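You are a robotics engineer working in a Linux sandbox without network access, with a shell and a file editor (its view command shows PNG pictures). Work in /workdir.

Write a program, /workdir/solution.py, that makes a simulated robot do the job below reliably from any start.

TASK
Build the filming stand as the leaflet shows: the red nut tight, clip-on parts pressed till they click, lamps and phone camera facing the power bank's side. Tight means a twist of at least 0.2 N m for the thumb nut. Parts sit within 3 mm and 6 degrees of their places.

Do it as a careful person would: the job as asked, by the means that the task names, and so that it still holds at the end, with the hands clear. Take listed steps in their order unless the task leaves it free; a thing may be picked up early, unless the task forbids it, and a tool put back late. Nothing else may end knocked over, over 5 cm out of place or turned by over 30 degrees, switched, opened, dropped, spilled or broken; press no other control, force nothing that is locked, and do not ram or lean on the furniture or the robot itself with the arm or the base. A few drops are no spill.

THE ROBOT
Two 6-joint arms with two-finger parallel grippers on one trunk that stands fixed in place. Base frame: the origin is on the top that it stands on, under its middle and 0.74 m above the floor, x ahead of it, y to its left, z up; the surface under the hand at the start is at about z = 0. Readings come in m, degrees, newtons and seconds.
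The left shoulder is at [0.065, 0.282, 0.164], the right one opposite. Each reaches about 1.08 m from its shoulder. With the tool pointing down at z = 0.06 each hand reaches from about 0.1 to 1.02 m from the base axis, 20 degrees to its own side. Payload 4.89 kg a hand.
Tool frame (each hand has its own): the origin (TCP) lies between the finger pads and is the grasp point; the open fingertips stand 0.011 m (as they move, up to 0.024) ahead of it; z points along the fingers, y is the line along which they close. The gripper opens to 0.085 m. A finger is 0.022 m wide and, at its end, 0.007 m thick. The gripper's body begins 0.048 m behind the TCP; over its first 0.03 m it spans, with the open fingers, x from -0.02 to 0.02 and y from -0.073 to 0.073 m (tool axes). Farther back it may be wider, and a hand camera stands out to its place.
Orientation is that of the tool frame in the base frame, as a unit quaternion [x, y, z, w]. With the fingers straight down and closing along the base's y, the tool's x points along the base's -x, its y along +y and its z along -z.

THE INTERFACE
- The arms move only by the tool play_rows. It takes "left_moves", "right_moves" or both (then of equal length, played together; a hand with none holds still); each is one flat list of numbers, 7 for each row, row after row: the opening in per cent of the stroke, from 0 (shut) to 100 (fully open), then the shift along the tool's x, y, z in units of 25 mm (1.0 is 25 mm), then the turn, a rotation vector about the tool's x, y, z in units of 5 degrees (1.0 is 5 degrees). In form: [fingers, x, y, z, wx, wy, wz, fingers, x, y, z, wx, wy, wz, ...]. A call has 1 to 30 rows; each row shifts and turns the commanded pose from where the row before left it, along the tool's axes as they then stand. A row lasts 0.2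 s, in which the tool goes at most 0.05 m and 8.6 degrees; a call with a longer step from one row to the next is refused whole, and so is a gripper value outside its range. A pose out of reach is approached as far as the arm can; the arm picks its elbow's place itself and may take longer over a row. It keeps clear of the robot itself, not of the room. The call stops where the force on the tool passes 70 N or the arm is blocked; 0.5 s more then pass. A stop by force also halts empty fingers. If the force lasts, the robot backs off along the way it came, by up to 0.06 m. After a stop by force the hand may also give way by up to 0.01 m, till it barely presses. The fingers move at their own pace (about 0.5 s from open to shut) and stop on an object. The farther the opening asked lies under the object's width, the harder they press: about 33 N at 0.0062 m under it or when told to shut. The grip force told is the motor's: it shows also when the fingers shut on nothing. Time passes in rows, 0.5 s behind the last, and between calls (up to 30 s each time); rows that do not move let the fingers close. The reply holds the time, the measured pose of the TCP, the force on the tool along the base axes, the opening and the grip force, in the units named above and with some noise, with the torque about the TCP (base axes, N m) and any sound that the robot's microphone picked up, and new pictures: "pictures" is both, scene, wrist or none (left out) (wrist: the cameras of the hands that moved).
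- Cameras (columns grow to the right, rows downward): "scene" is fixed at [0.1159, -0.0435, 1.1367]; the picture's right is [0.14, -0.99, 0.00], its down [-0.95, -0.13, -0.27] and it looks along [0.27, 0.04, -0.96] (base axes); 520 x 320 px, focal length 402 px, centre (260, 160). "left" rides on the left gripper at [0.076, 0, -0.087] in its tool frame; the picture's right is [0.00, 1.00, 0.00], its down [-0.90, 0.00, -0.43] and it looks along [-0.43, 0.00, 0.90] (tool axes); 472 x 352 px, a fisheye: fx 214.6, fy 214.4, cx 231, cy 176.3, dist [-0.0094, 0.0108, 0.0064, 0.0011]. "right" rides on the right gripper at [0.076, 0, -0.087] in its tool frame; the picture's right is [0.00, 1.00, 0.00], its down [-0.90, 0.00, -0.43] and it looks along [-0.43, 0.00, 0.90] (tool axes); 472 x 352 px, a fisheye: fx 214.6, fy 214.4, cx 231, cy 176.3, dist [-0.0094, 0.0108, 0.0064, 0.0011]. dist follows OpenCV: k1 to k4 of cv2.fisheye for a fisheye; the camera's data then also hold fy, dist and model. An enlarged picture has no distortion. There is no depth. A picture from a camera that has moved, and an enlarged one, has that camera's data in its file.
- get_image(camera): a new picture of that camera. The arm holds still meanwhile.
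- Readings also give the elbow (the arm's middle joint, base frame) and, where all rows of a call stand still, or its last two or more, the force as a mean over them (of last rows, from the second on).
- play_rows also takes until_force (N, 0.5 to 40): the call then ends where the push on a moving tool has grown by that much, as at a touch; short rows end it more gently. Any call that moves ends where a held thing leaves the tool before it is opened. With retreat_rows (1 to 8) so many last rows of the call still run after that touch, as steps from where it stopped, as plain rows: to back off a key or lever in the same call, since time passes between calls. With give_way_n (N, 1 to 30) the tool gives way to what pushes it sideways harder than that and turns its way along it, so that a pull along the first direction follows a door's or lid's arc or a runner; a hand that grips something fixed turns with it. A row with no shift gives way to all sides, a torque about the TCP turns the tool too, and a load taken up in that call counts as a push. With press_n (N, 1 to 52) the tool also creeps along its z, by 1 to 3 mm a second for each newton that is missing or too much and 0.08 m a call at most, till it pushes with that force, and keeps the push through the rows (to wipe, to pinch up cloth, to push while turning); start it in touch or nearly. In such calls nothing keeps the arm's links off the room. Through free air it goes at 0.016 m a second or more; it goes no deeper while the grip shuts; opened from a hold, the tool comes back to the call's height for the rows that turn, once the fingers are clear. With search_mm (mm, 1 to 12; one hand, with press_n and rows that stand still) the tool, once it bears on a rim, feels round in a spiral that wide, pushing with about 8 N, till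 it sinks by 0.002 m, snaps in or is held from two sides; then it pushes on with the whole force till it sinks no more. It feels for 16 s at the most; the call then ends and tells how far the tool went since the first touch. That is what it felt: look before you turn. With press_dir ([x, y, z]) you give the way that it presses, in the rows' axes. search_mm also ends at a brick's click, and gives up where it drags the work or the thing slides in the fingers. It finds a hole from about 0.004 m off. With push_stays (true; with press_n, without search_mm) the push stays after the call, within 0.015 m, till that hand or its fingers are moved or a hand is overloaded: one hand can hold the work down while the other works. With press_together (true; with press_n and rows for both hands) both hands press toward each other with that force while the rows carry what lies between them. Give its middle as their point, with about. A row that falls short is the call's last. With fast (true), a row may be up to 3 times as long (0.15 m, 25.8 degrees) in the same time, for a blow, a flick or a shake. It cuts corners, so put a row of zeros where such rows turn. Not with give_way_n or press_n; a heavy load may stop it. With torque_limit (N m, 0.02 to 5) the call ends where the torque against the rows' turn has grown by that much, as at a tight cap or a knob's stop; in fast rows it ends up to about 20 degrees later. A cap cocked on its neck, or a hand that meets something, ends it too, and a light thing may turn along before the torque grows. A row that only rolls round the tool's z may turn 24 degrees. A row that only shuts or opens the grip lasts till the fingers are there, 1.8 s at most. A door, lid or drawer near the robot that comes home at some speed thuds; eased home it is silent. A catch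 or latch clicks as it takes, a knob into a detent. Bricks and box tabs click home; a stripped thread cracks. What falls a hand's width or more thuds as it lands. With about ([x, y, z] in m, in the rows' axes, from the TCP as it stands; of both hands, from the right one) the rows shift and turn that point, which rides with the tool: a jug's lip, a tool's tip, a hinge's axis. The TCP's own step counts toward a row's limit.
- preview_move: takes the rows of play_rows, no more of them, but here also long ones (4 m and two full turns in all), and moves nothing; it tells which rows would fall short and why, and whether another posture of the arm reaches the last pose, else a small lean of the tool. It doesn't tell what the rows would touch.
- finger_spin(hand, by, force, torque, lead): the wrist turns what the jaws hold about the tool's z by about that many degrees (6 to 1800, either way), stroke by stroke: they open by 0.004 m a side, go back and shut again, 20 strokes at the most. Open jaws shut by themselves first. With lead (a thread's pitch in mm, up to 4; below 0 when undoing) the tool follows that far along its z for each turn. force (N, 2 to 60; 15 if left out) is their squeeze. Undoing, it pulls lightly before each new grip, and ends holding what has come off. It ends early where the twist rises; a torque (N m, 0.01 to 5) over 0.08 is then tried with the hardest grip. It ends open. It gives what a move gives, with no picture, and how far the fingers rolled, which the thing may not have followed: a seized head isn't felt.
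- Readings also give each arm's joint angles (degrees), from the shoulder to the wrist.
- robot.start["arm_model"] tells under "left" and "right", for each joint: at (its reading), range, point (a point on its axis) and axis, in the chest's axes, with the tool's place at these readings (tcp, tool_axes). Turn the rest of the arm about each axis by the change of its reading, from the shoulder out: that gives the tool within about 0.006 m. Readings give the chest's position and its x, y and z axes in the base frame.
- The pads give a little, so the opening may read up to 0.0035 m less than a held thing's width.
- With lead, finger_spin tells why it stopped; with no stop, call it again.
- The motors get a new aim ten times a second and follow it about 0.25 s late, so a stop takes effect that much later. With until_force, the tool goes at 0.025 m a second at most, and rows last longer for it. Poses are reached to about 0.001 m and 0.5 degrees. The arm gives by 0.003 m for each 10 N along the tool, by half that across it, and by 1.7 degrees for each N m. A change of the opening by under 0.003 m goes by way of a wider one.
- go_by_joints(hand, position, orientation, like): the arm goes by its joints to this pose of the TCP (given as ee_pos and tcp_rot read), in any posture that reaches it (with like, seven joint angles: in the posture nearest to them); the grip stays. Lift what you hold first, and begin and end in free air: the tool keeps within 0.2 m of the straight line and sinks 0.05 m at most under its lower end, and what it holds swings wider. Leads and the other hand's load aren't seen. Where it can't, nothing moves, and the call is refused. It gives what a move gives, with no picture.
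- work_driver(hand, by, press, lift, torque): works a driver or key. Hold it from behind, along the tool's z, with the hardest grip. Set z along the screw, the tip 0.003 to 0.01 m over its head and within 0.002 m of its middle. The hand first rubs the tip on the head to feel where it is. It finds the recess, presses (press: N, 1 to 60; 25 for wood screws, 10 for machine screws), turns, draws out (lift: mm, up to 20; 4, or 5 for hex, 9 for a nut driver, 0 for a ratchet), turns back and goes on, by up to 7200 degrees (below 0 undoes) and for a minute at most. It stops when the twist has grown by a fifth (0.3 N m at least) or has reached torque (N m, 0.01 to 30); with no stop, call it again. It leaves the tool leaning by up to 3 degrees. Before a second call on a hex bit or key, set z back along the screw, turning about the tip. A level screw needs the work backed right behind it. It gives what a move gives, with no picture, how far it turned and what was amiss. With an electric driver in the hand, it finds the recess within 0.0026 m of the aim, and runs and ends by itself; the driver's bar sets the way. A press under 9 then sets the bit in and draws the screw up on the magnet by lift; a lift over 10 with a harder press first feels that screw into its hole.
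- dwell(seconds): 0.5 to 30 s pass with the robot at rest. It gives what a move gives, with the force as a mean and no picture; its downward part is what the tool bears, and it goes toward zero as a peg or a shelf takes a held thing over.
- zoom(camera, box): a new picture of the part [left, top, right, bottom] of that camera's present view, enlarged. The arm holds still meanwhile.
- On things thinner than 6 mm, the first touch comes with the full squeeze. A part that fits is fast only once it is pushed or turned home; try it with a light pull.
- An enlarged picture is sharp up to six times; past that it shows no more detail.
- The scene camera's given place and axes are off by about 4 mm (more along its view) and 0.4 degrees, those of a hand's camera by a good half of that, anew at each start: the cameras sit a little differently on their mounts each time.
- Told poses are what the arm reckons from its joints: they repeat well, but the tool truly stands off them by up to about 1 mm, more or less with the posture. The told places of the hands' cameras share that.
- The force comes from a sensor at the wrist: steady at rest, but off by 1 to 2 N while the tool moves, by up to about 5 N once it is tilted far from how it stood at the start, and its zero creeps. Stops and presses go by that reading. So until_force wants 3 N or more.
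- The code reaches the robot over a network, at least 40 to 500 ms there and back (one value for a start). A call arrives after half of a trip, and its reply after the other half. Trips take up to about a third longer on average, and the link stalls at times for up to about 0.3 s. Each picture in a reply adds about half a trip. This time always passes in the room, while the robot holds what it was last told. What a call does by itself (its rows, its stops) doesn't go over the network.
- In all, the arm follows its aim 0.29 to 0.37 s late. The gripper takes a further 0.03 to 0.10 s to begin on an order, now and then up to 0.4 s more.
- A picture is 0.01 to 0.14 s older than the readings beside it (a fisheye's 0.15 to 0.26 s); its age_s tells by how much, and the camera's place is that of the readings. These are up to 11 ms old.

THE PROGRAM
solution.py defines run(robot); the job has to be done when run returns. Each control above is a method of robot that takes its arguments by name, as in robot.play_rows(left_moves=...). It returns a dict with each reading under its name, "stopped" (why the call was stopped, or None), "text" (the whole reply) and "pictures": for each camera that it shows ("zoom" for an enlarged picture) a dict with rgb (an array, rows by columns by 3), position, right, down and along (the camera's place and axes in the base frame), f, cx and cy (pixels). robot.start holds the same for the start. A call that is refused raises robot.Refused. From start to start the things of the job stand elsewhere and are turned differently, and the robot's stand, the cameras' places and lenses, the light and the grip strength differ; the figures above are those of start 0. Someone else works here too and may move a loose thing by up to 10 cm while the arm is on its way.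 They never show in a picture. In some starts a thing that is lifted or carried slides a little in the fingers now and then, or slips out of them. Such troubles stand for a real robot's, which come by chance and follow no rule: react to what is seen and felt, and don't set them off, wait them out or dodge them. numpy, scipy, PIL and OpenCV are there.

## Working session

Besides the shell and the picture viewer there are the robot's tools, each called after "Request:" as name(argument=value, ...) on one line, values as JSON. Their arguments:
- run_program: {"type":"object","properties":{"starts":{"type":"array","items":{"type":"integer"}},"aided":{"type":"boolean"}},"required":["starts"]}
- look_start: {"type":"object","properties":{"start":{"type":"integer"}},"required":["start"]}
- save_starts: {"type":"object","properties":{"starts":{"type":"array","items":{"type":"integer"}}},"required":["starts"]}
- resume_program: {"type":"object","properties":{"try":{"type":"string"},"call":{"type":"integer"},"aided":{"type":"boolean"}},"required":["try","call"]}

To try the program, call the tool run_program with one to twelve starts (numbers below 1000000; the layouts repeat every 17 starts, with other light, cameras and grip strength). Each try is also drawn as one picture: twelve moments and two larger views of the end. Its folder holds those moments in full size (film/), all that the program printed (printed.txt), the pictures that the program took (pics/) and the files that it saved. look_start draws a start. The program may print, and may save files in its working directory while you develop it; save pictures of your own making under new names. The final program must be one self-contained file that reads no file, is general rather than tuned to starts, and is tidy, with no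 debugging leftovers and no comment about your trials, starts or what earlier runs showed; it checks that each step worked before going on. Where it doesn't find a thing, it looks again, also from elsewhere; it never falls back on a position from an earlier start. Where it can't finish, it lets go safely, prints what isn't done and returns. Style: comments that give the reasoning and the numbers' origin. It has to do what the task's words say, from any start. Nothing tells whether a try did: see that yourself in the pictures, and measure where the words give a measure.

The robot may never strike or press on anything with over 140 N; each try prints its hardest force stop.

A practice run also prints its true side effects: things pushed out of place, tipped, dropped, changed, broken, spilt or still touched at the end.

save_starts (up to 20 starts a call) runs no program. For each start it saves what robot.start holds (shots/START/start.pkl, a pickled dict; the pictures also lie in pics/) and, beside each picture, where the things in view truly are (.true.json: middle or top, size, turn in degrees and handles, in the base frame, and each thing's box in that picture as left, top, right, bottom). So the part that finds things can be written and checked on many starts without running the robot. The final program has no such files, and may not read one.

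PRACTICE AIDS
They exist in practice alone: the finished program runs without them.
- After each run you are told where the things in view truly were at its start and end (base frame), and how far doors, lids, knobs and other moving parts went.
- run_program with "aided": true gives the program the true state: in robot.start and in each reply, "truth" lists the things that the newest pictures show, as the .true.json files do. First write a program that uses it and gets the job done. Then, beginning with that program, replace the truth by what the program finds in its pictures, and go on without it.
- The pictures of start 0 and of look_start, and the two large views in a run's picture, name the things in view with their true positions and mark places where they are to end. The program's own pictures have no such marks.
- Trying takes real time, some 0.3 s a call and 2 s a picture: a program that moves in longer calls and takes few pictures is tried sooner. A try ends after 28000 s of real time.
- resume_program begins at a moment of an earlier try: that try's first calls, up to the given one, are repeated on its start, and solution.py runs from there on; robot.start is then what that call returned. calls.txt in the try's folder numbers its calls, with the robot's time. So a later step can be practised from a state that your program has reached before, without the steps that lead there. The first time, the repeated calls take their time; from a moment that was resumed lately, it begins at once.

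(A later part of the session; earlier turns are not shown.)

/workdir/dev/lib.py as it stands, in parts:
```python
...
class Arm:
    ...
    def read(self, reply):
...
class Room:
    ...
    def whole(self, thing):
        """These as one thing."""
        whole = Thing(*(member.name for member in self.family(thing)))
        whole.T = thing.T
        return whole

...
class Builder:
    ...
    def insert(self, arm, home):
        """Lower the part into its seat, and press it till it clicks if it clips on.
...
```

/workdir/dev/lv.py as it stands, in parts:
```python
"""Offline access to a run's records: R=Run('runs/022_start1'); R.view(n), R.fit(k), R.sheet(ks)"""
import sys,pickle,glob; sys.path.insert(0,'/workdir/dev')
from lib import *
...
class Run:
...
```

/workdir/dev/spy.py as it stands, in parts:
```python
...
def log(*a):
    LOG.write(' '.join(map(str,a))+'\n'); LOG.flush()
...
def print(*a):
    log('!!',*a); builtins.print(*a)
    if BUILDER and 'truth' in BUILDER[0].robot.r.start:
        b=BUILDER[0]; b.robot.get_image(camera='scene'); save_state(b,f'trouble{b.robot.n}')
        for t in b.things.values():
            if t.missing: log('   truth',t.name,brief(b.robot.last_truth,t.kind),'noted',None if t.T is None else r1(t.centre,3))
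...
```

Request:
run_program(starts=[51,52,53,54,55,56,57,58,59,60], aided=true)

```text
start 51: the program ran to its end; ended at 1482 s after 814 calls; force stops 0; side effects: none; picture: runs/024_start51/film.png
truly, at the start (base frame, m): cast foot middle [0.326, 0.092, 0.02], turned -178.0 degrees; power bank middle [0.317, 0.432, 0.011], turned -46.0 degrees; cross bar middle [0.481, -0.046, 0.022], turned -95.0 degrees; purple phone middle [0.472, 0.379, 0.043], turned -93.0 degrees; blue filter middle [0.414, 0.425, 0.044], turned -93.0 degrees; orange filter middle [0.41, 0.343, 0.044], turned -93.0 degrees; square column middle [0.295, 0.258, 0.064], turned 81.0 degrees; thumb nut middle [0.235, -0.036, 0.006], turned 50.0 degrees; phone cradle middle [0.12, 0.237, 0.016], turned 71.0 degrees; video lamp middle [0.218, -0.382, 0.033], turned 37.0 degrees; video lamp middle [0.367, -0.06, 0.033], turned 48.0 degrees; microphone middle [0.355, -0.203, 0.038], turned 62.0 degrees; foam windshield middle [0.186, -0.279, 0.02], turned -81.0 degrees; leaflet middle [0.686, 0.161, 0.133], turned -92.0 degrees; slotted block middle [0.441, 0.345, 0.014], turned -93.0 degrees; bar rest middle [0.481, -0.046, 0.006], turned -95.0 degrees
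truly, at the end (base frame, m): cast foot middle [0.326, 0.092, 0.02], turned -178.0 degrees; power bank middle [0.325, 0.128, 0.027], turned -177.0 degrees; cross bar middle [0.327, 0.076, 0.136], turned -178.0 degrees; purple phone middle [0.328, 0.093, 0.182], turned -178.0 degrees; blue filter middle [0.449, 0.093, 0.184], turned -178.0 degrees; orange filter middle [0.205, 0.085, 0.184], turned -179.0 degrees; square column middle [0.328, 0.062, 0.08], turned 92.0 degrees; thumb nut middle [0.328, 0.062, 0.14], turned 40.0 degrees; phone cradle middle [0.327, 0.093, 0.15], turned 2.0 degrees; video lamp middle [0.449, 0.082, 0.167], turned -178.0 degrees; video lamp middle [0.205, 0.073, 0.167], turned -178.0 degrees; microphone middle [0.268, 0.059, 0.172], turned 124.0 degrees; foam windshield middle [0.268, 0.059, 0.205], turned -48.0 degrees; bar rest middle [0.481, -0.046, 0.006], turned -95.0 degrees; slotted block middle [0.44, 0.345, 0.014], turned -92.0 degrees; leaflet middle [0.686, 0.161, 0.133], turned -92.0 degrees
Trying again: the blue filter slipped out of the fingers.

start 52: the program ran to its end; ended at 1806 s after 1066 calls; force stops 0; side effects: none; picture: runs/024_start52/film.png
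truly, at the start (base frame, m): cast foot middle [0.221, -0.011, 0.02], turned -112.0 degrees; power bank middle [0.21, 0.339, 0.011], turned 176.0 degrees; cross bar middle [0.461, -0.032, 0.022], turned -92.0 degrees; purple phone middle [0.427, 0.343, 0.043], turned -86.0 degrees; blue filter middle [0.364, 0.382, 0.044], turned -86.0 degrees; orange filter middle [0.369, 0.3, 0.044], turned -86.0 degrees; square column middle [0.496, 0.276, 0.064], turned -154.0 degrees; thumb nut middle [0.545, -0.257, 0.006], turned 92.0 degrees; phone cradle middle [0.375, 0.111, 0.016], turned -132.0 degrees; video lamp middle [0.452, -0.428, 0.033], turned 26.0 degrees; video lamp middle [0.338, -0.382, 0.033], turned 169.0 degrees; microphone middle [0.277, -0.281, 0.038], turned 18.0 degrees; foam windshield middle [0.175, -0.327, 0.02], turned 98.0 degrees; leaflet middle [0.669, 0.025, 0.133], turned -90.0 degrees; slotted block middle [0.399, 0.306, 0.014], turned -86.0 degrees; bar rest middle [0.461, -0.032, 0.006], turned -92.0 degrees
truly, at the end (base frame, m): cast foot middle [0.221, -0.011, 0.02], turned -112.0 degrees; power bank middle [0.188, 0.004, 0.027], turned 67.0 degrees; cross bar middle [0.236, -0.017, 0.136], turned -114.0 degrees; purple phone middle [0.221, -0.009, 0.182], turned -114.0 degrees; blue filter middle [0.273, 0.1, 0.184], turned -113.0 degrees; orange filter middle [0.175, -0.123, 0.184], turned -114.0 degrees; square column middle [0.249, -0.022, 0.08], turned 158.0 degrees; thumb nut middle [0.249, -0.022, 0.14], turned 91.0 degrees; phone cradle middle [0.22, -0.01, 0.15], turned 66.0 degrees; video lamp middle [0.284, 0.096, 0.167], turned -114.0 degrees; video lamp middle [0.186, -0.128, 0.167], turned -114.0 degrees; microphone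 middle [0.225, -0.078, 0.172], turned 54.0 degrees; foam windshield middle [0.225, -0.078, 0.205], turned 165.0 degrees; bar rest middle [0.461, -0.033, 0.006], turned -92.0 degrees
Trying again: the bar slipped out of the fingers.
Trying again: the cradle is no longer where it was.
Trying again: the cradle stopped 14 mm short of its seat.

start 53: the program ran to its end; ended at 1233 s after 743 calls; force stops 0; side effects: none; picture: runs/024_start53/film.png
truly, at the start (base frame, m): cast foot middle [0.346, -0.03, 0.02], turned 94.0 degrees; power bank middle [0.113, -0.029, 0.011], turned -70.0 degrees; cross bar middle [0.407, -0.187, 0.019], turned 179.0 degrees; purple phone middle [0.44, 0.282, 0.043], turned -94.0 degrees; blue filter middle [0.384, 0.329, 0.044], turned -94.0 degrees; orange filter middle [0.378, 0.247, 0.044], turned -94.0 degrees; square column middle [0.537, 0.242, 0.064], turned 165.0 degrees; thumb nut middle [0.191, 0.042, 0.006], turned -41.0 degrees; phone cradle middle [0.174, 0.299, 0.016], turned -150.0 degrees; video lamp middle [0.426, -0.329, 0.033], turned 18.0 degrees; video lamp middle [0.32, -0.503, 0.033], turned 137.0 degrees; foam windshield middle [0.168, -0.229, 0.02], turned 53.0 degrees; leaflet middle [0.695, -0.117, 0.133], turned -86.0 degrees; slotted block middle [0.408, 0.249, 0.014], turned -94.0 degrees; bar rest middle [0.484, -0.088, 0.006], turned -91.0 degrees
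truly, at the end (base frame, m): cast foot middle [0.346, -0.03, 0.02], turned 94.0 degrees; power bank middle [0.382, -0.027, 0.027], turned -86.0 degrees; cross bar middle [0.33, -0.031, 0.136], turned 92.0 degrees; purple phone middle [0.347, -0.031, 0.182], turned 92.0 degrees; blue filter middle [0.348, -0.153, 0.184], turned -88.0 degrees; orange filter middle [0.338, 0.092, 0.184], turned -88.0 degrees; square column middle [0.316, -0.032, 0.08], turned 93.0 degrees; thumb nut middle [0.316, -0.032, 0.14], turned -82.0 degrees; phone cradle middle [0.347, -0.031, 0.15], turned -88.0 degrees; video lamp middle [0.335, -0.153, 0.167], turned 92.0 degrees; video lamp middle [0.327, 0.091, 0.167], turned 92.0 degrees; microphone middle [0.313, 0.028, 0.172], turned 44.0 degrees; foam windshield middle [0.313, 0.028, 0.205], turned 55.0 degrees; bar rest middle [0.484, -0.088, 0.006], turned -91.0 degrees; slotted block middle [0.408, 0.249, 0.014], turned -94.0 degrees; leaflet middle [0.695, -0.117, 0.133], turned -86.0 degrees

start 54: the program ran to its end; ended at 1425 s after 759 calls; force stops 0; side effects: none; picture: runs/024_start54/film.png
truly, at the start (base frame, m): cast foot middle [0.229, -0.072, 0.02], turned 83.0 degrees; power bank middle [0.214, 0.311, 0.011], turned -8.0 degrees; cross bar middle [0.432, -0.139, 0.018], turned 71.0 degrees; purple phone middle [0.406, 0.297, 0.043], turned -91.0 degrees; blue filter middle [0.347, 0.341, 0.044], turned -91.0 degrees; orange filter middle [0.345, 0.259, 0.044], turned -91.0 degrees; square column middle [0.493, 0.219, 0.064], turned 4.0 degrees; thumb nut middle [0.305, -0.395, 0.006], turned -154.0 degrees; phone cradle middle [0.264, 0.092, 0.016], turned -168.0 degrees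; video lamp middle [0.17, -0.279, 0.033], turned -57.0 degrees; video lamp middle [0.43, -0.365, 0.033], turned -35.0 degrees; microphone middle [0.32, -0.304, 0.038], turned -81.0 degrees; foam windshield middle [0.496, -0.388, 0.02], turned -8.0 degrees; bar rest middle [0.483, -0.157, 0.006], turned -86.0 degrees; leaflet middle [0.684, -0.047, 0.133], turned -95.0 degrees; slotted block middle [0.375, 0.263, 0.014], turned -91.0 degrees
truly, at the end (base frame, m): cast foot middle [0.228, -0.071, 0.02], turned 84.0 degrees; power bank middle [0.265, -0.075, 0.027], turned -96.0 degrees; cross bar middle [0.212, -0.069, 0.136], turned 83.0 degrees; purple phone middle [0.229, -0.071, 0.182], turned 83.0 degrees; blue filter middle [0.21, -0.192, 0.184], turned -98.0 degrees; orange filter middle [0.241, 0.05, 0.184], turned -97.0 degrees; square column middle [0.198, -0.068, 0.08], turned -96.0 degrees; thumb nut middle [0.199, -0.068, 0.14], turned -143.0 degrees; phone cradle middle [0.229, -0.071, 0.15], turned 83.0 degrees; video lamp middle [0.229, 0.052, 0.167], turned 83.0 degrees; video lamp middle [0.198, -0.19, 0.167], turned 83.0 degrees; microphone middle [0.205, -0.008, 0.172], turned -28.0 degrees; foam windshield middle [0.205, -0.008, 0.205], turned 45.0 degrees; bar rest middle [0.483, -0.157, 0.006], turned -86.0 degrees

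start 55: the program ran to its end; ended at 1196 s after 2201 calls; force stops 0; side effects: none; picture: runs/024_start55/film.png
truly, at the start (base frame, m): cast foot middle [0.332, -0.026, 0.02], turned -126.0 degrees; power bank middle [0.246, 0.202, 0.011], turned -135.0 degrees; cross bar middle [0.55, 0.123, 0.016], turned -89.0 degrees; purple phone middle [0.447, 0.367, 0.043], turned -82.0 degrees; blue filter middle [0.382, 0.402, 0.044], turned -82.0 degrees; orange filter middle [0.393, 0.321, 0.044], turned -82.0 degrees; square column middle [0.26, 0.308, 0.064], turned -108.0 degrees; thumb nut middle [0.171, 0.087, 0.006], turned 142.0 degrees; phone cradle middle [0.184, 0.475, 0.016], turned -55.0 degrees; video lamp middle [0.145, -0.043, 0.033], turned 84.0 degrees; video lamp middle [0.312, -0.226, 0.033], turned -15.0 degrees; microphone middle [0.409, -0.223, 0.038], turned 103.0 degrees; foam windshield middle [0.545, -0.238, 0.02], turned -2.0 degrees; leaflet middle [0.714, 0.033, 0.133], turned -88.0 degrees; bar rest middle [0.49, -0.007, 0.006], turned -90.0 degrees; slotted block middle [0.422, 0.329, 0.014], turned -82.0 degrees
truly, at the end (base frame, m): cast foot middle [0.332, -0.026, 0.02], turned -126.0 degrees; power bank middle [0.303, -0.004, 0.027], turned -126.0 degrees; cross bar middle [0.345, -0.035, 0.136], turned -127.0 degrees; purple phone middle [0.447, 0.367, 0.043], turned -82.0 degrees; blue filter middle [0.382, 0.402, 0.044], turned -82.0 degrees; orange filter middle [0.393, 0.321, 0.044], turned -82.0 degrees; square column middle [0.357, -0.043, 0.08], turned -126.0 degrees; thumb nut middle [0.357, -0.043, 0.14], turned 154.0 degrees; phone cradle middle [0.184, 0.475, 0.016], turned -55.0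 degrees; video lamp middle [0.145, -0.043, 0.033], turned 84.0 degrees; video lamp middle [0.312, -0.226, 0.033], turned -15.0 degrees; microphone middle [0.409, -0.223, 0.038], turned 103.0 degrees; foam windshield middle [0.545, -0.238, 0.02], turned -2.0 degrees
Trying again: no hand can get at the cradle.
Trying again: no hand can get at the cradle.
Trying again: no hand can get at the cradle.
Trying again: no hand can get at the cradle.
Trying again: no hand can get at the cradle.
Trying again: no hand can get at the cradle.

start 56: the program ran to its end; ended at 132 s after 87 calls; force stops 0; side effects: none; picture: runs/024_start56/film.png
truly, at the start (base frame, m): cast foot middle [0.349, 0.03, 0.02], turned -98.0 degrees; power bank middle [0.301, 0.171, 0.011], turned -178.0 degrees; cross bar middle [0.503, -0.117, 0.022], turned -100.0 degrees; purple phone middle [0.453, 0.332, 0.043], turned -89.0 degrees; blue filter middle [0.393, 0.374, 0.044], turned -89.0 degrees; orange filter middle [0.394, 0.292, 0.044], turned -89.0 degrees; square column middle [0.545, 0.317, 0.064], turned -172.0 degrees; thumb nut middle [0.329, -0.111, 0.006], turned 137.0 degrees; phone cradle middle [0.322, 0.26, 0.016], turned 102.0 degrees; video lamp middle [0.316, -0.301, 0.033], turned -157.0 degrees; video lamp middle [0.218, -0.415, 0.033], turned -66.0 degrees; microphone middle [0.41, -0.258, 0.038], turned -112.0 degrees; foam windshield middle [0.367, -0.197, 0.02], turned 121.0 degrees; slotted block middle [0.424, 0.296, 0.014], turned -89.0 degrees; leaflet middle [0.684, 0.019, 0.133], turned -93.0 degrees; bar rest middle [0.503, -0.117, 0.006], turned -100.0 degrees
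truly, at the end (base frame, m): cast foot middle [0.349, 0.03, 0.02], turned -98.0 degrees; power bank middle [0.324, 0.035, 0.031], turned 83.0 degrees; cross bar middle [0.503, -0.117, 0.022], turned -100.0 degrees; purple phone middle [0.453, 0.332, 0.043], turned -89.0 degrees; blue filter middle [0.393, 0.374, 0.044], turned -89.0 degrees; orange filter middle [0.394, 0.292, 0.044], turned -89.0 degrees; square column middle [0.545, 0.317, 0.064], turned -172.0 degrees; thumb nut middle [0.329, -0.111, 0.006], turned 137.0 degrees; phone cradle middle [0.322, 0.26, 0.016], turned 102.0 degrees; video lamp middle [0.316, -0.301, 0.033], turned -157.0 degrees; video lamp middle [0.218, -0.415, 0.033], turned -66.0 degrees; microphone middle [0.41, -0.258, 0.038], turned -112.0 degrees; foam windshield middle [0.367, -0.197, 0.02], turned 121.0 degrees; slotted block middle [0.424, 0.296, 0.014], turned -89.0 degrees; bar rest middle [0.503, -0.117, 0.006], turned -100.0 degrees; leaflet middle [0.684, 0.019, 0.133], turned -93.0 degrees
Trying again: the power bank slipped out of the fingers.
Trying again: no hand can get at the power bank.
Trying again: no hand can get at the power bank.
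Trying again: no hand can get at the power bank.
Trying again: no hand can get at the power bank.
Trying again: no hand can get at the power bank.
Trying again: no hand can get at the power bank.
Trying again: no hand can get at the power bank.
GAVE UP 8 tries at the power bank failed

start 57: the program ran to its end; ended at 1517 s after 827 calls; force stops 0; side effects: none; picture: runs/024_start57/film.png
truly, at the start (base frame, m): cast foot middle [0.301, -0.086, 0.02], turned -85.0 degrees; power bank middle [0.127, -0.05, 0.011], turned 161.0 degrees; cross bar middle [0.44, -0.165, 0.022], turned -89.0 degrees; purple phone middle [0.375, 0.304, 0.043], turned -93.0 degrees; blue filter middle [0.317, 0.35, 0.044], turned -93.0 degrees; orange filter middle [0.313, 0.268, 0.044], turned -93.0 degrees; square column middle [0.48, 0.303, 0.064], turned 177.0 degrees; thumb nut middle [0.261, -0.28, 0.006], turned -140.0 degrees; phone cradle middle [0.121, 0.122, 0.016], turned -8.0 degrees; video lamp middle [0.181, -0.38, 0.033], turned 136.0 degrees; video lamp middle [0.298, -0.355, 0.033], turned 78.0 degrees; microphone middle [0.131, -0.185, 0.038], turned -58.0 degrees; foam windshield middle [0.14, -0.132, 0.02], turned 84.0 degrees; leaflet middle [0.632, 0.053, 0.133], turned -91.0 degrees; slotted block middle [0.343, 0.271, 0.014], turned -93.0 degrees; bar rest middle [0.44, -0.165, 0.006], turned -89.0 degrees
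truly, at the end (base frame, m): cast foot middle [0.301, -0.086, 0.02], turned -85.0 degrees; power bank middle [0.265, -0.09, 0.027], turned 95.0 degrees; cross bar middle [0.317, -0.084, 0.136], turned -86.0 degrees; purple phone middle [0.3, -0.085, 0.182], turned -86.0 degrees; blue filter middle [0.296, 0.037, 0.184], turned -86.0 degrees; orange filter middle [0.312, -0.207, 0.184], turned -86.0 degrees; square column middle [0.331, -0.084, 0.08], turned 95.0 degrees; thumb nut middle [0.331, -0.084, 0.14], turned -88.0 degrees; phone cradle middle [0.3, -0.086, 0.15], turned -86.0 degrees; video lamp middle [0.324, -0.206, 0.167], turned -86.0 degrees; video lamp middle [0.308, 0.037, 0.167], turned -86.0 degrees; microphone middle [0.336, -0.143, 0.172], turned -54.0 degrees; foam windshield middle [0.336, -0.143, 0.205], turned 57.0 degrees; bar rest middle [0.44, -0.165, 0.006], turned -89.0 degrees; leaflet middle [0.632, 0.053, 0.133], turned -91.0 degrees
Trying again: the column slipped out of the fingers.
Trying again: the fingers closed to 0 mm at the left lamp.

start 58: the program ran to its end; ended at 1455 s after 828 calls; force stops 0; side effects: none; picture: runs/024_start58/film.png
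truly, at the start (base frame, m): cast foot middle [0.219, -0.051, 0.02], turned 163.0 degrees; power bank middle [0.287, 0.246, 0.011], turned 76.0 degrees; cross bar middle [0.486, -0.085, 0.022], turned -90.0 degrees; purple phone middle [0.432, 0.258, 0.043], turned -90.0 degrees; blue filter middle [0.372, 0.301, 0.044], turned -90.0 degrees; orange filter middle [0.372, 0.219, 0.044], turned -90.0 degrees; square column middle [0.59, 0.105, 0.064], turned -48.0 degrees; thumb nut middle [0.372, -0.256, 0.006], turned -18.0 degrees; phone cradle middle [0.086, 0.205, 0.016], turned -131.0 degrees; video lamp middle [0.275, -0.45, 0.033], turned -31.0 degrees; video lamp middle [0.258, -0.225, 0.033], turned 43.0 degrees; microphone middle [0.371, -0.074, 0.038], turned 30.0 degrees; foam windshield middle [0.381, -0.157, 0.02], turned 148.0 degrees; leaflet middle [0.666, -0.159, 0.133], turned -97.0 degrees; slotted block middle [0.402, 0.223, 0.014], turned -90.0 degrees; bar rest middle [0.486, -0.085, 0.006], turned -90.0 degrees
truly, at the end (base frame, m): cast foot middle [0.219, -0.051, 0.02], turned 163.0 degrees; power bank middle [0.228, -0.017, 0.027], turned -17.0 degrees; cross bar middle [0.214, -0.067, 0.136], turned 163.0 degrees; purple phone middle [0.219, -0.051, 0.182], turned 163.0 degrees; blue filter middle [0.334, -0.089, 0.184], turned 162.0 degrees; orange filter middle [0.101, -0.019, 0.184], turned 163.0 degrees; square column middle [0.21, -0.08, 0.08], turned -107.0 degrees; thumb nut middle [0.21, -0.08, 0.14], turned 15.0 degrees; phone cradle middle [0.219, -0.051, 0.15], turned 163.0 degrees; video lamp middle [0.098, -0.03, 0.167], turned 163.0 degrees; video lamp middle [0.331, -0.101, 0.167], turned 163.0 degrees; microphone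 middle [0.152, -0.064, 0.172], turned 14.0 degrees; foam windshield middle [0.152, -0.064, 0.205], turned -170.0 degrees; bar rest middle [0.486, -0.085, 0.006], turned -90.0 degrees; slotted block middle [0.401, 0.223, 0.014], turned -90.0 degrees

start 59: the program ran to its end; ended at 1988 s after 1017 calls; force stops 0; side effects: none; picture: runs/024_start59/film.png
truly, at the start (base frame, m): cast foot middle [0.35, 0.049, 0.02], turned -81.0 degrees; power bank middle [0.122, 0.09, 0.011], turned -151.0 degrees; cross bar middle [0.506, -0.01, 0.022], turned -91.0 degrees; purple phone middle [0.443, 0.402, 0.043], turned -72.0 degrees; blue filter middle [0.373, 0.424, 0.044], turned -72.0 degrees; orange filter middle [0.398, 0.346, 0.044], turned -72.0 degrees; square column middle [0.488, 0.262, 0.074], turned 106.0 degrees; thumb nut middle [0.366, -0.376, 0.006], turned -26.0 degrees; phone cradle middle [0.27, 0.364, 0.016], turned 147.0 degrees; video lamp middle [0.299, -0.326, 0.033], turned -141.0 degrees; video lamp middle [0.512, -0.306, 0.033], turned 8.0 degrees; microphone middle [0.391, -0.163, 0.038], turned -1.0 degrees; foam windshield middle [0.232, -0.105, 0.02], turned 99.0 degrees; leaflet middle [0.688, 0.112, 0.133], turned -85.0 degrees; slotted block middle [0.425, 0.359, 0.014], turned -72.0 degrees; bar rest middle [0.506, -0.01, 0.006], turned -91.0 degrees
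truly, at the end (base frame, m): cast foot middle [0.35, 0.049, 0.02], turned -81.0 degrees; power bank middle [0.314, 0.044, 0.027], turned -81.0 degrees; cross bar middle [0.365, 0.052, 0.136], turned -82.0 degrees; purple phone middle [0.348, 0.05, 0.182], turned -82.0 degrees; blue filter middle [0.335, 0.171, 0.184], turned -82.0 degrees; orange filter middle [0.37, -0.07, 0.184], turned -82.0 degrees; square column middle [0.379, 0.054, 0.08], turned 99.0 degrees; thumb nut middle [0.379, 0.054, 0.14], turned 31.0 degrees; phone cradle middle [0.348, 0.049, 0.15], turned 98.0 degrees; video lamp middle [0.382, -0.069, 0.167], turned -82.0 degrees; video lamp middle [0.346, 0.172, 0.167], turned -82.0 degrees; microphone middle [0.389, -0.005, 0.172], turned 10.0 degrees; foam windshield middle [0.389, -0.005, 0.205], turned 108.0 degrees; bar rest middle [0.506, -0.01, 0.006], turned -91.0 degrees; leaflet middle [0.688, 0.112, 0.133], turned -85.0 degrees; slotted block middle [0.425, 0.359, 0.014], turned -72.0 degrees
Trying again: the bar stopped 11 mm short of its seat.

start 60: the program ran to its end; ended at 1336 s after 761 calls; force stops 0; side effects: none; picture: runs/024_start60/film.png
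truly, at the start (base frame, m): cast foot middle [0.327, -0.038, 0.02], turned -154.0 degrees; power bank middle [0.632, 0.239, 0.011], turned -155.0 degrees; cross bar middle [0.493, -0.062, 0.022], turned -95.0 degrees; purple phone middle [0.437, 0.261, 0.043], turned -90.0 degrees; blue filter middle [0.377, 0.304, 0.044], turned -90.0 degrees; orange filter middle [0.377, 0.222, 0.044], turned -90.0 degrees; square column middle [0.188, 0.244, 0.064], turned -77.0 degrees; thumb nut middle [0.275, -0.284, 0.006], turned -179.0 degrees; phone cradle middle [0.201, 0.39, 0.016], turned 98.0 degrees; video lamp middle [0.352, -0.198, 0.033], turned 162.0 degrees; video lamp middle [0.507, -0.336, 0.033], turned -42.0 degrees; microphone middle [0.403, -0.34, 0.038], turned 2.0 degrees; foam windshield middle [0.168, -0.011, 0.02], turned -4.0 degrees; leaflet middle [0.678, -0.116, 0.133], turned -86.0 degrees; bar rest middle [0.493, -0.062, 0.006], turned -95.0 degrees; slotted block middle [0.407, 0.226, 0.014], turned -90.0 degrees
truly, at the end (base frame, m): cast foot middle [0.327, -0.039, 0.02], turned -155.0 degrees; power bank middle [0.311, -0.006, 0.027], turned -154.0 degrees; cross bar middle [0.334, -0.053, 0.136], turned -155.0 degrees; purple phone middle [0.327, -0.038, 0.182], turned -156.0 degrees; blue filter middle [0.439, 0.009, 0.184], turned -156.0 degrees; orange filter middle [0.217, -0.092, 0.184], turned -155.0 degrees; square column middle [0.339, -0.066, 0.08], turned -155.0 degrees; thumb nut middle [0.339, -0.066, 0.14], turned -104.0 degrees; phone cradle middle [0.327, -0.038, 0.15], turned 24.0 degrees; video lamp middle [0.222, -0.103, 0.167], turned -155.0 degrees; video lamp middle [0.444, -0.001, 0.167], turned -156.0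 degrees; microphone middle [0.285, -0.092, 0.172], turned 27.0 degrees; foam windshield middle [0.285, -0.092, 0.205], turned -39.0 degrees; bar rest middle [0.493, -0.062, 0.006], turned -95.0 degrees; slotted block middle [0.407, 0.226, 0.014], turned -90.0 degrees; leaflet middle [0.678, -0.116, 0.133], turned -86.0 degrees
Trying again: the fingers closed to 0 mm at the right lamp.
```

```bash
cd /workdir
for s in 51 52 53 54 55 56 57 58 59 60; do echo "--- $s"; grep -B3 -A3 '^!!' runs/024_start$s/log.txt | head -34 | cut -c1-210; grep "\*\*\*\|DONE" runs/024_start$s/log.txt | cut -c1-150; done | head -c 14000
```

```text
--- 51
== blue filter call 582 1816s clicks 6
  look47 blue filter: [0.1, 0.2, 0.0] [0.0, 0.0, -0.1] score 0.96 sup 0.90 seen 0.65 f1250
   #595 t1077 l  p[414.0, 425.2, 117.7] F[0.1, -0.4, -0.3] M[0.06, 0.08, -0.01] w0.0 stopped in row 8: the held thing left the tool 
!! Trying again: the blue filter slipped out of the fingers.
   truth blue filter [([0.414, 0.425, 0.044], -93.0, 'tilt', 0, [0.01, 0.078])] noted [0.414, 0.425, 0.074]
  spot blue filter 0.60 True [0.415, 0.425, 0.044] yaw 88 lean 0
  look48 blue filter: [0.1, 0.9, 0.0] [0.0, 0.0, -1.2] score 0.91 sup 0.90 seen 0.62 f1248
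  spot bar rest 0.00 False  yaw 0 lean 0 *** WRONG 999 mm 0 deg
DONE 814 2420s clicks 6
--- 52
  look10 bar: [0.8, 0.2, 2.4] [0.1, 0.1, 0.1] score 0.85 sup 0.82 seen 0.81 f1230
  picked bar right tilt 0 w55.9 F[0.2, -0.3, -2.0]
   #164 t301 r  p[370.0, 5.4, 183.4] F[-0.1, -0.5, 0.6] M[0.06, -0.04, 0.01] w0.0 stopped in row 11: the held thing left the tool ['thud']
!! Trying again: the bar slipped out of the fingers.
   truth bar [([0.375, 0.014, 0.01], -115.0, 'tilt', 0, [0.0, 0.02])] noted [0.37, 0.005, 0.171]
  spot bar 0.61 True [0.374, 0.015, 0.009] yaw -115 lean 2
  look11 bar: [0.0, 0.8, 2.1] [1.4, 0.0, 0.0] score 0.92 sup 0.86 seen 0.77 f1248
--
   truth [([0.248, -0.022, 0.14], 91.0, 'tilt', 0, [0.134, 0.145])] noted [0.2487, -0.0218, 0.1405]
== cradle call 334 1201s clicks 1
  look22 cradle: [1.5, 0.8, -0.0] [0.0, 0.0, -2.1] score 0.10 sup 0.10 seen 0.80 f1012
!! Trying again: the cradle is no longer where it was.
   truth cradle [([0.247, 0.137, 0.016], 25.0, 'tilt', 0, [0.0, 0.031])] noted [0.375, 0.113, 0.016]
  spot cradle 0.65 True [0.246, 0.137, 0.016] yaw 25 lean 0
  look23 cradle: [0.4, -0.8, 0.1] [0.0, 0.0, 0.0] score 0.88 sup 0.77 seen 1.00 f1048
--
  look26 bar+: [0.0, -2.8, -1.3] [1.4, 0.2, -0.7] score 0.77 sup 0.75 seen 0.55 f1140
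   #394 t795 l {'until_force': 3.5} p[223.4, 4.0, 178.8] F[0.9, -3.7, 2.0] M[-0.02, -0.26, 0.08] w20.0 stopped in row 6: touch ['snap']
  inserted: off [-1.2, 0.5, 38.9] [-0.0, 0.3, 0.2]
!! Trying again: the cradle stopped 14 mm short of its seat.
  look27 cradle held: [-0.1, -0.0, -0.0] [-0.0, -0.0, 0.0] score 0.88 sup 0.87 seen 0.49 f709
  look28 cradle held: [0.2, -0.0, -0.8] [0.0, -0.1, -0.0] score 0.89 sup 0.84 seen 0.49 f709
  look29 bar+: [0.1, 3.3, -1.2] [-1.8, -0.4, 0.1] score 0.72 sup 0.71 seen 0.58 f1155
  spot bar rest 0.00 False  yaw 0 lean 0 *** WRONG 999 mm 0 deg
  spot right lamp 0.12 False  yaw 0 lean 0 *** WRONG 999 mm 0 deg
DONE 1066 2629s clicks 6
--- 53
  spot right lamp 0.21 False  yaw 0 lean 0 *** WRONG 999 mm 0 deg
DONE 743 2036s clicks 6
--- 54
  spot bar 0.36 True [0.435, -0.136, 0.019] yaw 72 lean 1 *** WRONG 4 mm 1 deg
  spot right lamp 0.22 False  yaw 0 lean 0 *** WRONG 999 mm 0 deg
DONE 759 2227s clicks 6
--- 55
== cradle call 308 1063s clicks 1
   new keys {'left hand would fall short': "row 9, 10 (row 9: the arm would meet the robot's body; short by 0.019 m and 0.0 "}
   new keys {'right hand would fall short': "row 30 (row 30: the arm would meet the robot's body; short by 0.015 m and 0.0 de"}
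!! Trying again: no hand can get at the cradle.
!! Trying again: no hand can get at the cradle.
!! Trying again: no hand can get at the cradle.
!! Trying again: no hand can get at the cradle.
!! Trying again: no hand can get at the cradle.
!! Trying again: no hand can get at the cradle.
Traceback (most recent call last):
  File "solution.py", line 2126, in run
    b.build(); log('DONE',b.robot.n,f'{time.time()-T0:.0f}s clicks',b.clicks())
--- 56
  look2 power bank held: [0.3, 0.1, 4.3] [-0.0, 0.1, 0.0] score 0.93 sup 0.83 seen 0.76 f603
  look3 foot: [0.7, 0.0, -0.6] [0.0, 0.0, -0.1] score 0.84 sup 0.81 seen 0.52 f1021
   #62 t93 l  p[312.8, 35.6, 84.1] F[0.2, -0.2, 0.1] M[0.03, 0.04, 0.0] w0.0 stopped in row 6: the held thing left the tool 
!! Trying again: the power bank slipped out of the fingers.
   truth power bank [([0.324, 0.035, 0.031], 83.0, 'tilt', 12, [0.016, 0.047])] noted [0.313, 0.036, 0.059]
  spot power bank 0.26 True [0.336, 0.031, 0.011] yaw -96 lean 0
!! Trying again: no hand can get at the power bank.
!! Trying again: no hand can get at the power bank.
!! Trying again: no hand can get at the power bank.
!! Trying again: no hand can get at the power bank.
!! Trying again: no hand can get at the power bank.
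!! Trying again: no hand can get at the power bank.
!! Trying again: no hand can get at the power bank.
!! GAVE UP 8 tries at the power bank failed
  spot bar rest 0.11 False  yaw 0 lean 0 *** WRONG 999 mm 0 deg
  spot left lamp 0.50 True [0.22, -0.412, 0.033] yaw -74 lean 0 *** WRONG 3 mm -8 deg
  spot right lamp 0.16 False  yaw 0 lean 0 *** WRONG 999 mm 0 deg
--- 57
  look5 column: [-0.5, -0.7, 0.0] [0.0, 0.0, 0.4] score 0.67 sup 0.58 seen 0.74 f1371
  picked column left tilt 0 w36.0 F[0.2, 0.4, -1.0]
   #113 t196 l  p[357.1, -86.2, 271.8] F[0.2, 0.4, -0.1] M[-0.05, 0.01, -0.01] w0.0 stopped in row 21: the held thing left the tool ['thud']
!! Trying again: the column slipped out of the fingers.
   truth column [([0.433, 0.024, 0.064], 122.0, 'tilt', 0, [0.0, 0.129])] noted [0.357, -0.086, 0.215]
  spot column 0.56 True [0.433, 0.024, 0.064] yaw 31 lean 0
  look6 column: [-0.7, -0.4, 0.1] [0.0, 0.0, 1.0] score 0.63 sup 0.56 seen 0.76 f1371
--
   truth [([0.336, -0.143, 0.172], -55.0, 'tilt', 0, [0.134, 0.209])] noted [0.3353, -0.1438, 0.1726]
== left lamp call 426 1416s clicks 3
  look32 left lamp: [0.2, -1.1, 0.1] [0.0, 0.0, -0.3] score 0.85 sup 0.81 seen 0.95 f1204
!! Trying again: the fingers closed to 0 mm at the left lamp.
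   truth left lamp [([0.181, -0.38, 0.033], 136.0, 'tilt', 0, [0.0, 0.066]), ([0.275, -0.428, 0.033], 74.0, 'tilt', 0, [0.0, 0.066])] noted [0.298, -0.355, 0.033]
  spot left lamp 0.50 True [0.275, -0.428, 0.033] yaw 74 lean 0
  look33 left lamp: [0.6, -0.4, 0.1] [0.0, 0.0, 0.4] score 0.85 sup 0.79 seen 0.97 f1206
  spot bar rest 0.00 False  yaw 0 lean 0 *** WRONG 999 mm 0 deg
  spot right lamp 0.10 False  yaw 0 lean 0 *** WRONG 999 mm 0 deg
DONE 827 2332s clicks 6
--- 58
  spot bar rest 0.07 False  yaw 0 lean 0 *** WRONG 999 mm 0 deg
  spot right lamp 0.35 True [0.274, -0.448, 0.033] yaw -10 lean 0 *** WRONG 2 mm 21 deg
DONE 828 2414s clicks 6
--- 59
   #374 t737 l {'until_force': 3.5} p[368.4, 54.2, 158.7] F[0.3, -0.4, -0.3] M[0.07, 0.03, 0.0] w56.1 stopped in row 11: touch 
   #387 t764 l {'until_force': 3.5} p[361.9, 52.5, 158.8] F[0.3, -0.3, -1.3] M[0.04, 0.0, 0.03] w56.1 stopped in row 14: touch 
  inserted: off [-0.3, 0.3, 48.5] [-0.0, -0.2, -0.1]
!! Trying again: the bar stopped 11 mm short of its seat.
  look15 bar held: [0.1, 0.6, 0.1] [-0.0, -0.0, -0.0] score 0.43 sup 0.14 seen 0.39 f817
  look16 bar held: [-0.2, 0.1, 3.0] [-0.0, 0.5, -0.0] score 0.90 sup 0.87 seen 0.40 f817
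  look17 foot+: [0.3, -0.1, -0.1] [0.0, 0.0, 0.0] score 0.79 sup 0.76 seen 0.45 f1286
  spot bar rest 0.00 False  yaw 0 lean 0 *** WRONG 999 mm 0 deg
  spot right lamp 0.35 True [0.303, -0.332, 0.033] yaw 39 lean 0 *** WRONG 7 mm -180 deg
DONE 1017 3026s clicks 6
--- 60
   truth [([0.352, -0.198, 0.033], 162.0, 'tilt', 0, [0.0, 0.066]), ([0.444, -0.001, 0.167], -155.0, 'tilt', 0, [0.134, 0.2])] noted [0.4437, -0.0004, 0.1681]
== right lamp call 418 1370s clicks 4
  look36 right lamp: [-1.0, 0.8, -0.1] [0.0, 0.0, -0.2] score 0.84 sup 0.78 seen 0.94 f1190
!! Trying again: the fingers closed to 0 mm at the right lamp.
   truth right lamp [([0.256, -0.193, 0.033], 154.0, 'tilt', 0, [0.0, 0.066]), ([0.444, -0.001, 0.167], -155.0, 'tilt', 0, [0.134, 0.2])] noted [0.353, -0.198, 0.033]
  spot right lamp 0.42 True [0.256, -0.193, 0.033] yaw 154 lean 0
  look37 right lamp: [-1.0, -0.6, 0.1] [0.0, 0.0, 0.2] score 0.84 sup 0.80 seen 0.95 f1190
  spot bar rest 0.00 False  yaw 0 lean 0 *** WRONG 999 mm 0 deg
DONE 761 2123s clicks 6
```

```bash
cd /workdir; cat /tmp/det0.txt | sed 's/| low.*//' | head -c 3000; tail -8 dev/spy.py | cut -c1-200
```

```text
2 L2 80s right lamp 0.19 8mm -158d; column 0.45 10mm 0d 
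4 L4 66s right lamp 0.38 8mm -180d; phone 0.15 4mm -1d; column 0.42 1mm -7d 
5 L5 238s bar rest 0.00 999mm 0d; left lamp 0.36 4mm 12d 
8 L8 252s bar rest 0.00 999mm 0d 
11 L11 66s foot 0.54 8mm -0d; bar 0.43 4mm -0d 
12 L12 75s foot 0.51 9mm -0d 
17 L0 71s bar rest 0.00 999mm 0d; blue filter 0.51 4mm 0d 
18 L1 75s bar rest 0.00 999mm 0d; right lamp 0.13 11mm 86d 
19 L2 80s right lamp 0.20 662mm -167d 
20 L3 71s right lamp 0.20 20mm 47d 
21 L4 60s right lamp 0.45 6mm -180d 
22 L5 64s bar rest 0.00 999mm 0d; left lamp 0.28 6mm 19d 
23 L6 66s bar rest 0.00 999mm 0d; right lamp 0.15 49mm -149d 
24 L7 71s foot 0.47 4mm 1d; bar rest 0.08 0mm -0d; column 0.37 10mm 2d 
25 L8 77s bar rest 0.00 999mm 0d; orange filter 0.45 4mm -2d 
26 L9 85s bar rest 0.00 999mm 0d; right lamp 0.37 6mm 179d; cradle 0.66 5mm -1d; power bank 0.45 5mm 1d; column 0.49 3mm 6d 
27 L10 82s bar rest 0.11 1mm 1d; right lamp 0.22 487mm 75d 
28 L11 77s leaflet 0.17 371mm -29d 
29 L12 74s foot 0.54 9mm -0d; right lamp 0.31 2mm -5d; orange filter 0.53 4mm 0d 
30 L13 72s  
31 L14 72s  
32 L15 62s right lamp 0.18 593mm 61d 
33 L16 70s foot 0.56 4mm 0d; right lamp 0.29 5mm 14d; orange filter 0.44 2mm -6d 
34 L0 67s bar rest 0.00 999mm 0d 
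36 L2 79s right lamp 0.19 657mm -168d 
38 L4 63s  
39 L5 71s bar rest 0.09 1mm -0d; left lamp 0.30 5mm 15d 
42 L8 80s bar rest 0.00 999mm 0d; right lamp 0.34 7mm -179d 
43 L9 66s bar rest 0.00 999mm 0d 
45 L11 65s foot 0.59 4mm -0d 
46 L12 66s foot 0.48 9mm 0d; right lamp 0.19 10mm -9d 
48 L14 62s phone 0.24 3mm 0d; blue filter 0.50 6mm 0d 
50 L16 61s  
    st=pickle.loads(zlib.decompress(base64.b64decode(STATE))); robot.start=st['start']; robot.n=st['call']; rec(kind='start',start=st['start'])
    b=Builder(robot); room=b.room; room.least_swing={}; BUILDER.append(b)
    now=robot.dwell(seconds=0.5)
    for k,t in room.things.items(): t.T=st['T'][k]; t.host=room.things.get(st['host'][k]); t.missing=st['missing'][k]
    for h,a in room.arms.items():
        a.order,load,a.hold,a.width=st['arms'][h]; a.load=room.things.get(load); a.read(now); a.aim=a.T; a.sounds=st['sounds'][h]
    b.scout.eyes.mounts.update(st['mounts']); b.scout.survey=lambda: None
    return b
```

```bash
cd /workdir; cat > /tmp/s.py <<'EOF'
import sys; sys.path.insert(0,'/workdir/dev')
from lv import *
for s in (51,52,56,57):
    R=Run(f'024_start{s}'); M=R.of('move'); k=next(i for i,m in enumerate(M) if 'left the' in (m['stopped'] or ''))
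    j=max(i for i in range(k) if M[i]['w']>M[k-1]['w']+0.004 or M[i]['hand']!=M[k]['hand'])
    print(s,' | '.join(f"t{m['t']:.1f} {len(m['rows'])//7}r {np.round(np.array(m['pos'])*1000).astype(int).tolist()}" for m in M[j+1:k+1])[:900], M[k]['stopped'])
import re
for s in range(51,61):
    out=[]; L_=open(f'runs/024_start{s}/log.txt').read().split('\n'); held=[l for l in L_ if ' held:' in l]
    for a,b in zip(held[::2],held[1::2]):
        sa,sb=[float(re.search(r'score (\S+)',x)[1]) for x in (a,b)]
        if sb>sa+0.12 or max(sa,sb)<0.6: out.append(re.sub(r' sup.*|score |look','',b.strip())+f' (kept {sa})')
    print(s,'; '.join(out)[:900])
EOF
timeout 200 python3 /tmp/s.py 2>&1 | head -c 9000
```

```text
51 t1073.2 1r [414, 425, 88] | t1074.3 1r [414, 425, 88] | t1077.1 8r [414, 425, 118] stopped in row 8 (left hand): the held thing left the tool; the commanded pose is now the measured one
52 t292.9 1r [461, -32, 36] | t294.1 1r [461, -32, 36] | t296.9 8r [461, -32, 65] | t298.1 1r [461, -32, 65] | t301.4 18r [370, 5, 183] stopped in row 11 (right hand): the held thing left the tool; the commanded pose is now the measured one
56 t74.1 1r [301, 171, 32] | t75.0 1r [301, 171, 32] | t77.4 8r [301, 171, 62] | t78.3 1r [301, 171, 62] | t83.5 21r [352, 29, 159] | t84.6 1r [352, 29, 159] | t89.0 18r [353, 31, 81] | t89.9 1r [353, 31, 81] | t92.6 6r [313, 36, 84] stopped in row 6 (left hand): the held thing left the tool; the commanded pose is now the measured one
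57 t185.6 1r [479, 303, 121] | t186.8 1r [479, 303, 121] | t189.3 8r [478, 303, 151] | t190.4 1r [478, 303, 151] | t195.7 23r [357, -86, 272] stopped in row 21 (left hand): the held thing left the tool; the commanded pose is now the measured one
51 33 left lamp held: [0.8, 0.1, 4.4] [-0.0, 1.9, 0.0] 0.76 (kept 0.34); 43 windshield held: [1.0, 0.0, -2.0] [-0.0, 1.5, -0.0] 0.93 (kept 0.68)
52 33 microphone held: [0.7, 0.1, -2.2] [-0.1, -0.2, 0.0] 0.85 (kept 0.55); 38 left lamp held: [1.4, -0.0, -0.8] [0.0, 1.6, -0.0] 0.85 (kept 0.59); 48 windshield held: [1.5, -0.1, -2.5] [0.0, 1.9, 0.0] 0.91 (kept 0.68)
53 43 windshield held: [1.2, -0.0, -2.7] [0.0, 1.5, 0.0] 0.92 (kept 0.63)
54 2 power bank held: [0.7, 0.0, -1.4] [0.0, -0.2, 0.0] 0.93 (kept 0.62); 23 cradle held: [-1.3, -0.1, 2.8] [0.1, 0.5, -0.2] 0.85 (kept 0.64); 38 right lamp held: [0.3, 0.0, 3.7] [0.0, 0.3, -0.0] 0.73 (kept 0.35); 43 windshield held: [0.8, 0.0, -0.6] [-0.0, 3.6, -0.0] 0.93 (kept 0.59)
55 
56 2 power bank held: [0.3, 0.1, 4.3] [-0.0, 0.1, 0.0] 0.93 (kept 0.2)
57 45 windshield held: [1.2, 0.0, -3.0] [-0.0, 1.7, 0.0] 0.89 (kept 0.63); 63 phone held: [-1.8, -0.0, 6.1] [-0.0, -2.7, 0.0] 0.87 (kept 0.55)
58 28 microphone held: [1.0, 0.0, -1.7] [-0.1, 0.0, -0.0] 0.66 (kept 0.51); 33 left lamp held: [0.8, -0.0, -1.2] [-0.0, -0.2, -0.0] 0.80 (kept 0.64); 43 windshield held: [0.7, -0.0, -3.2] [-0.0, -0.6, 0.0] 0.84 (kept 0.56)
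59 7 column held: [0.9, -0.0, 1.1] [0.0, 0.1, -0.1] 0.76 (kept 0.55); 16 bar held: [-0.2, 0.1, 3.0] [-0.0, 0.5, -0.0] 0.90 (kept 0.43); 37 left lamp held: [-1.4, 0.1, 5.4] [-0.0, -2.2, 0.0] 0.73 (kept 0.47); 47 windshield held: [1.5, 0.0, -3.0] [-0.0, 1.6, -0.0] 0.94 (kept 0.66)
60 28 microphone held: [0.7, 0.1, -1.9] [-0.1, -0.1, 0.0] 0.70 (kept 0.49); 39 right lamp held: [0.9, 0.0, -0.2] [0.0, 2.0, -0.1] 0.81 (kept 0.67); 44 windshield held: [1.1, 0.1, -3.2] [-0.0, 1.2, -0.0] 0.90 (kept 0.62)
```

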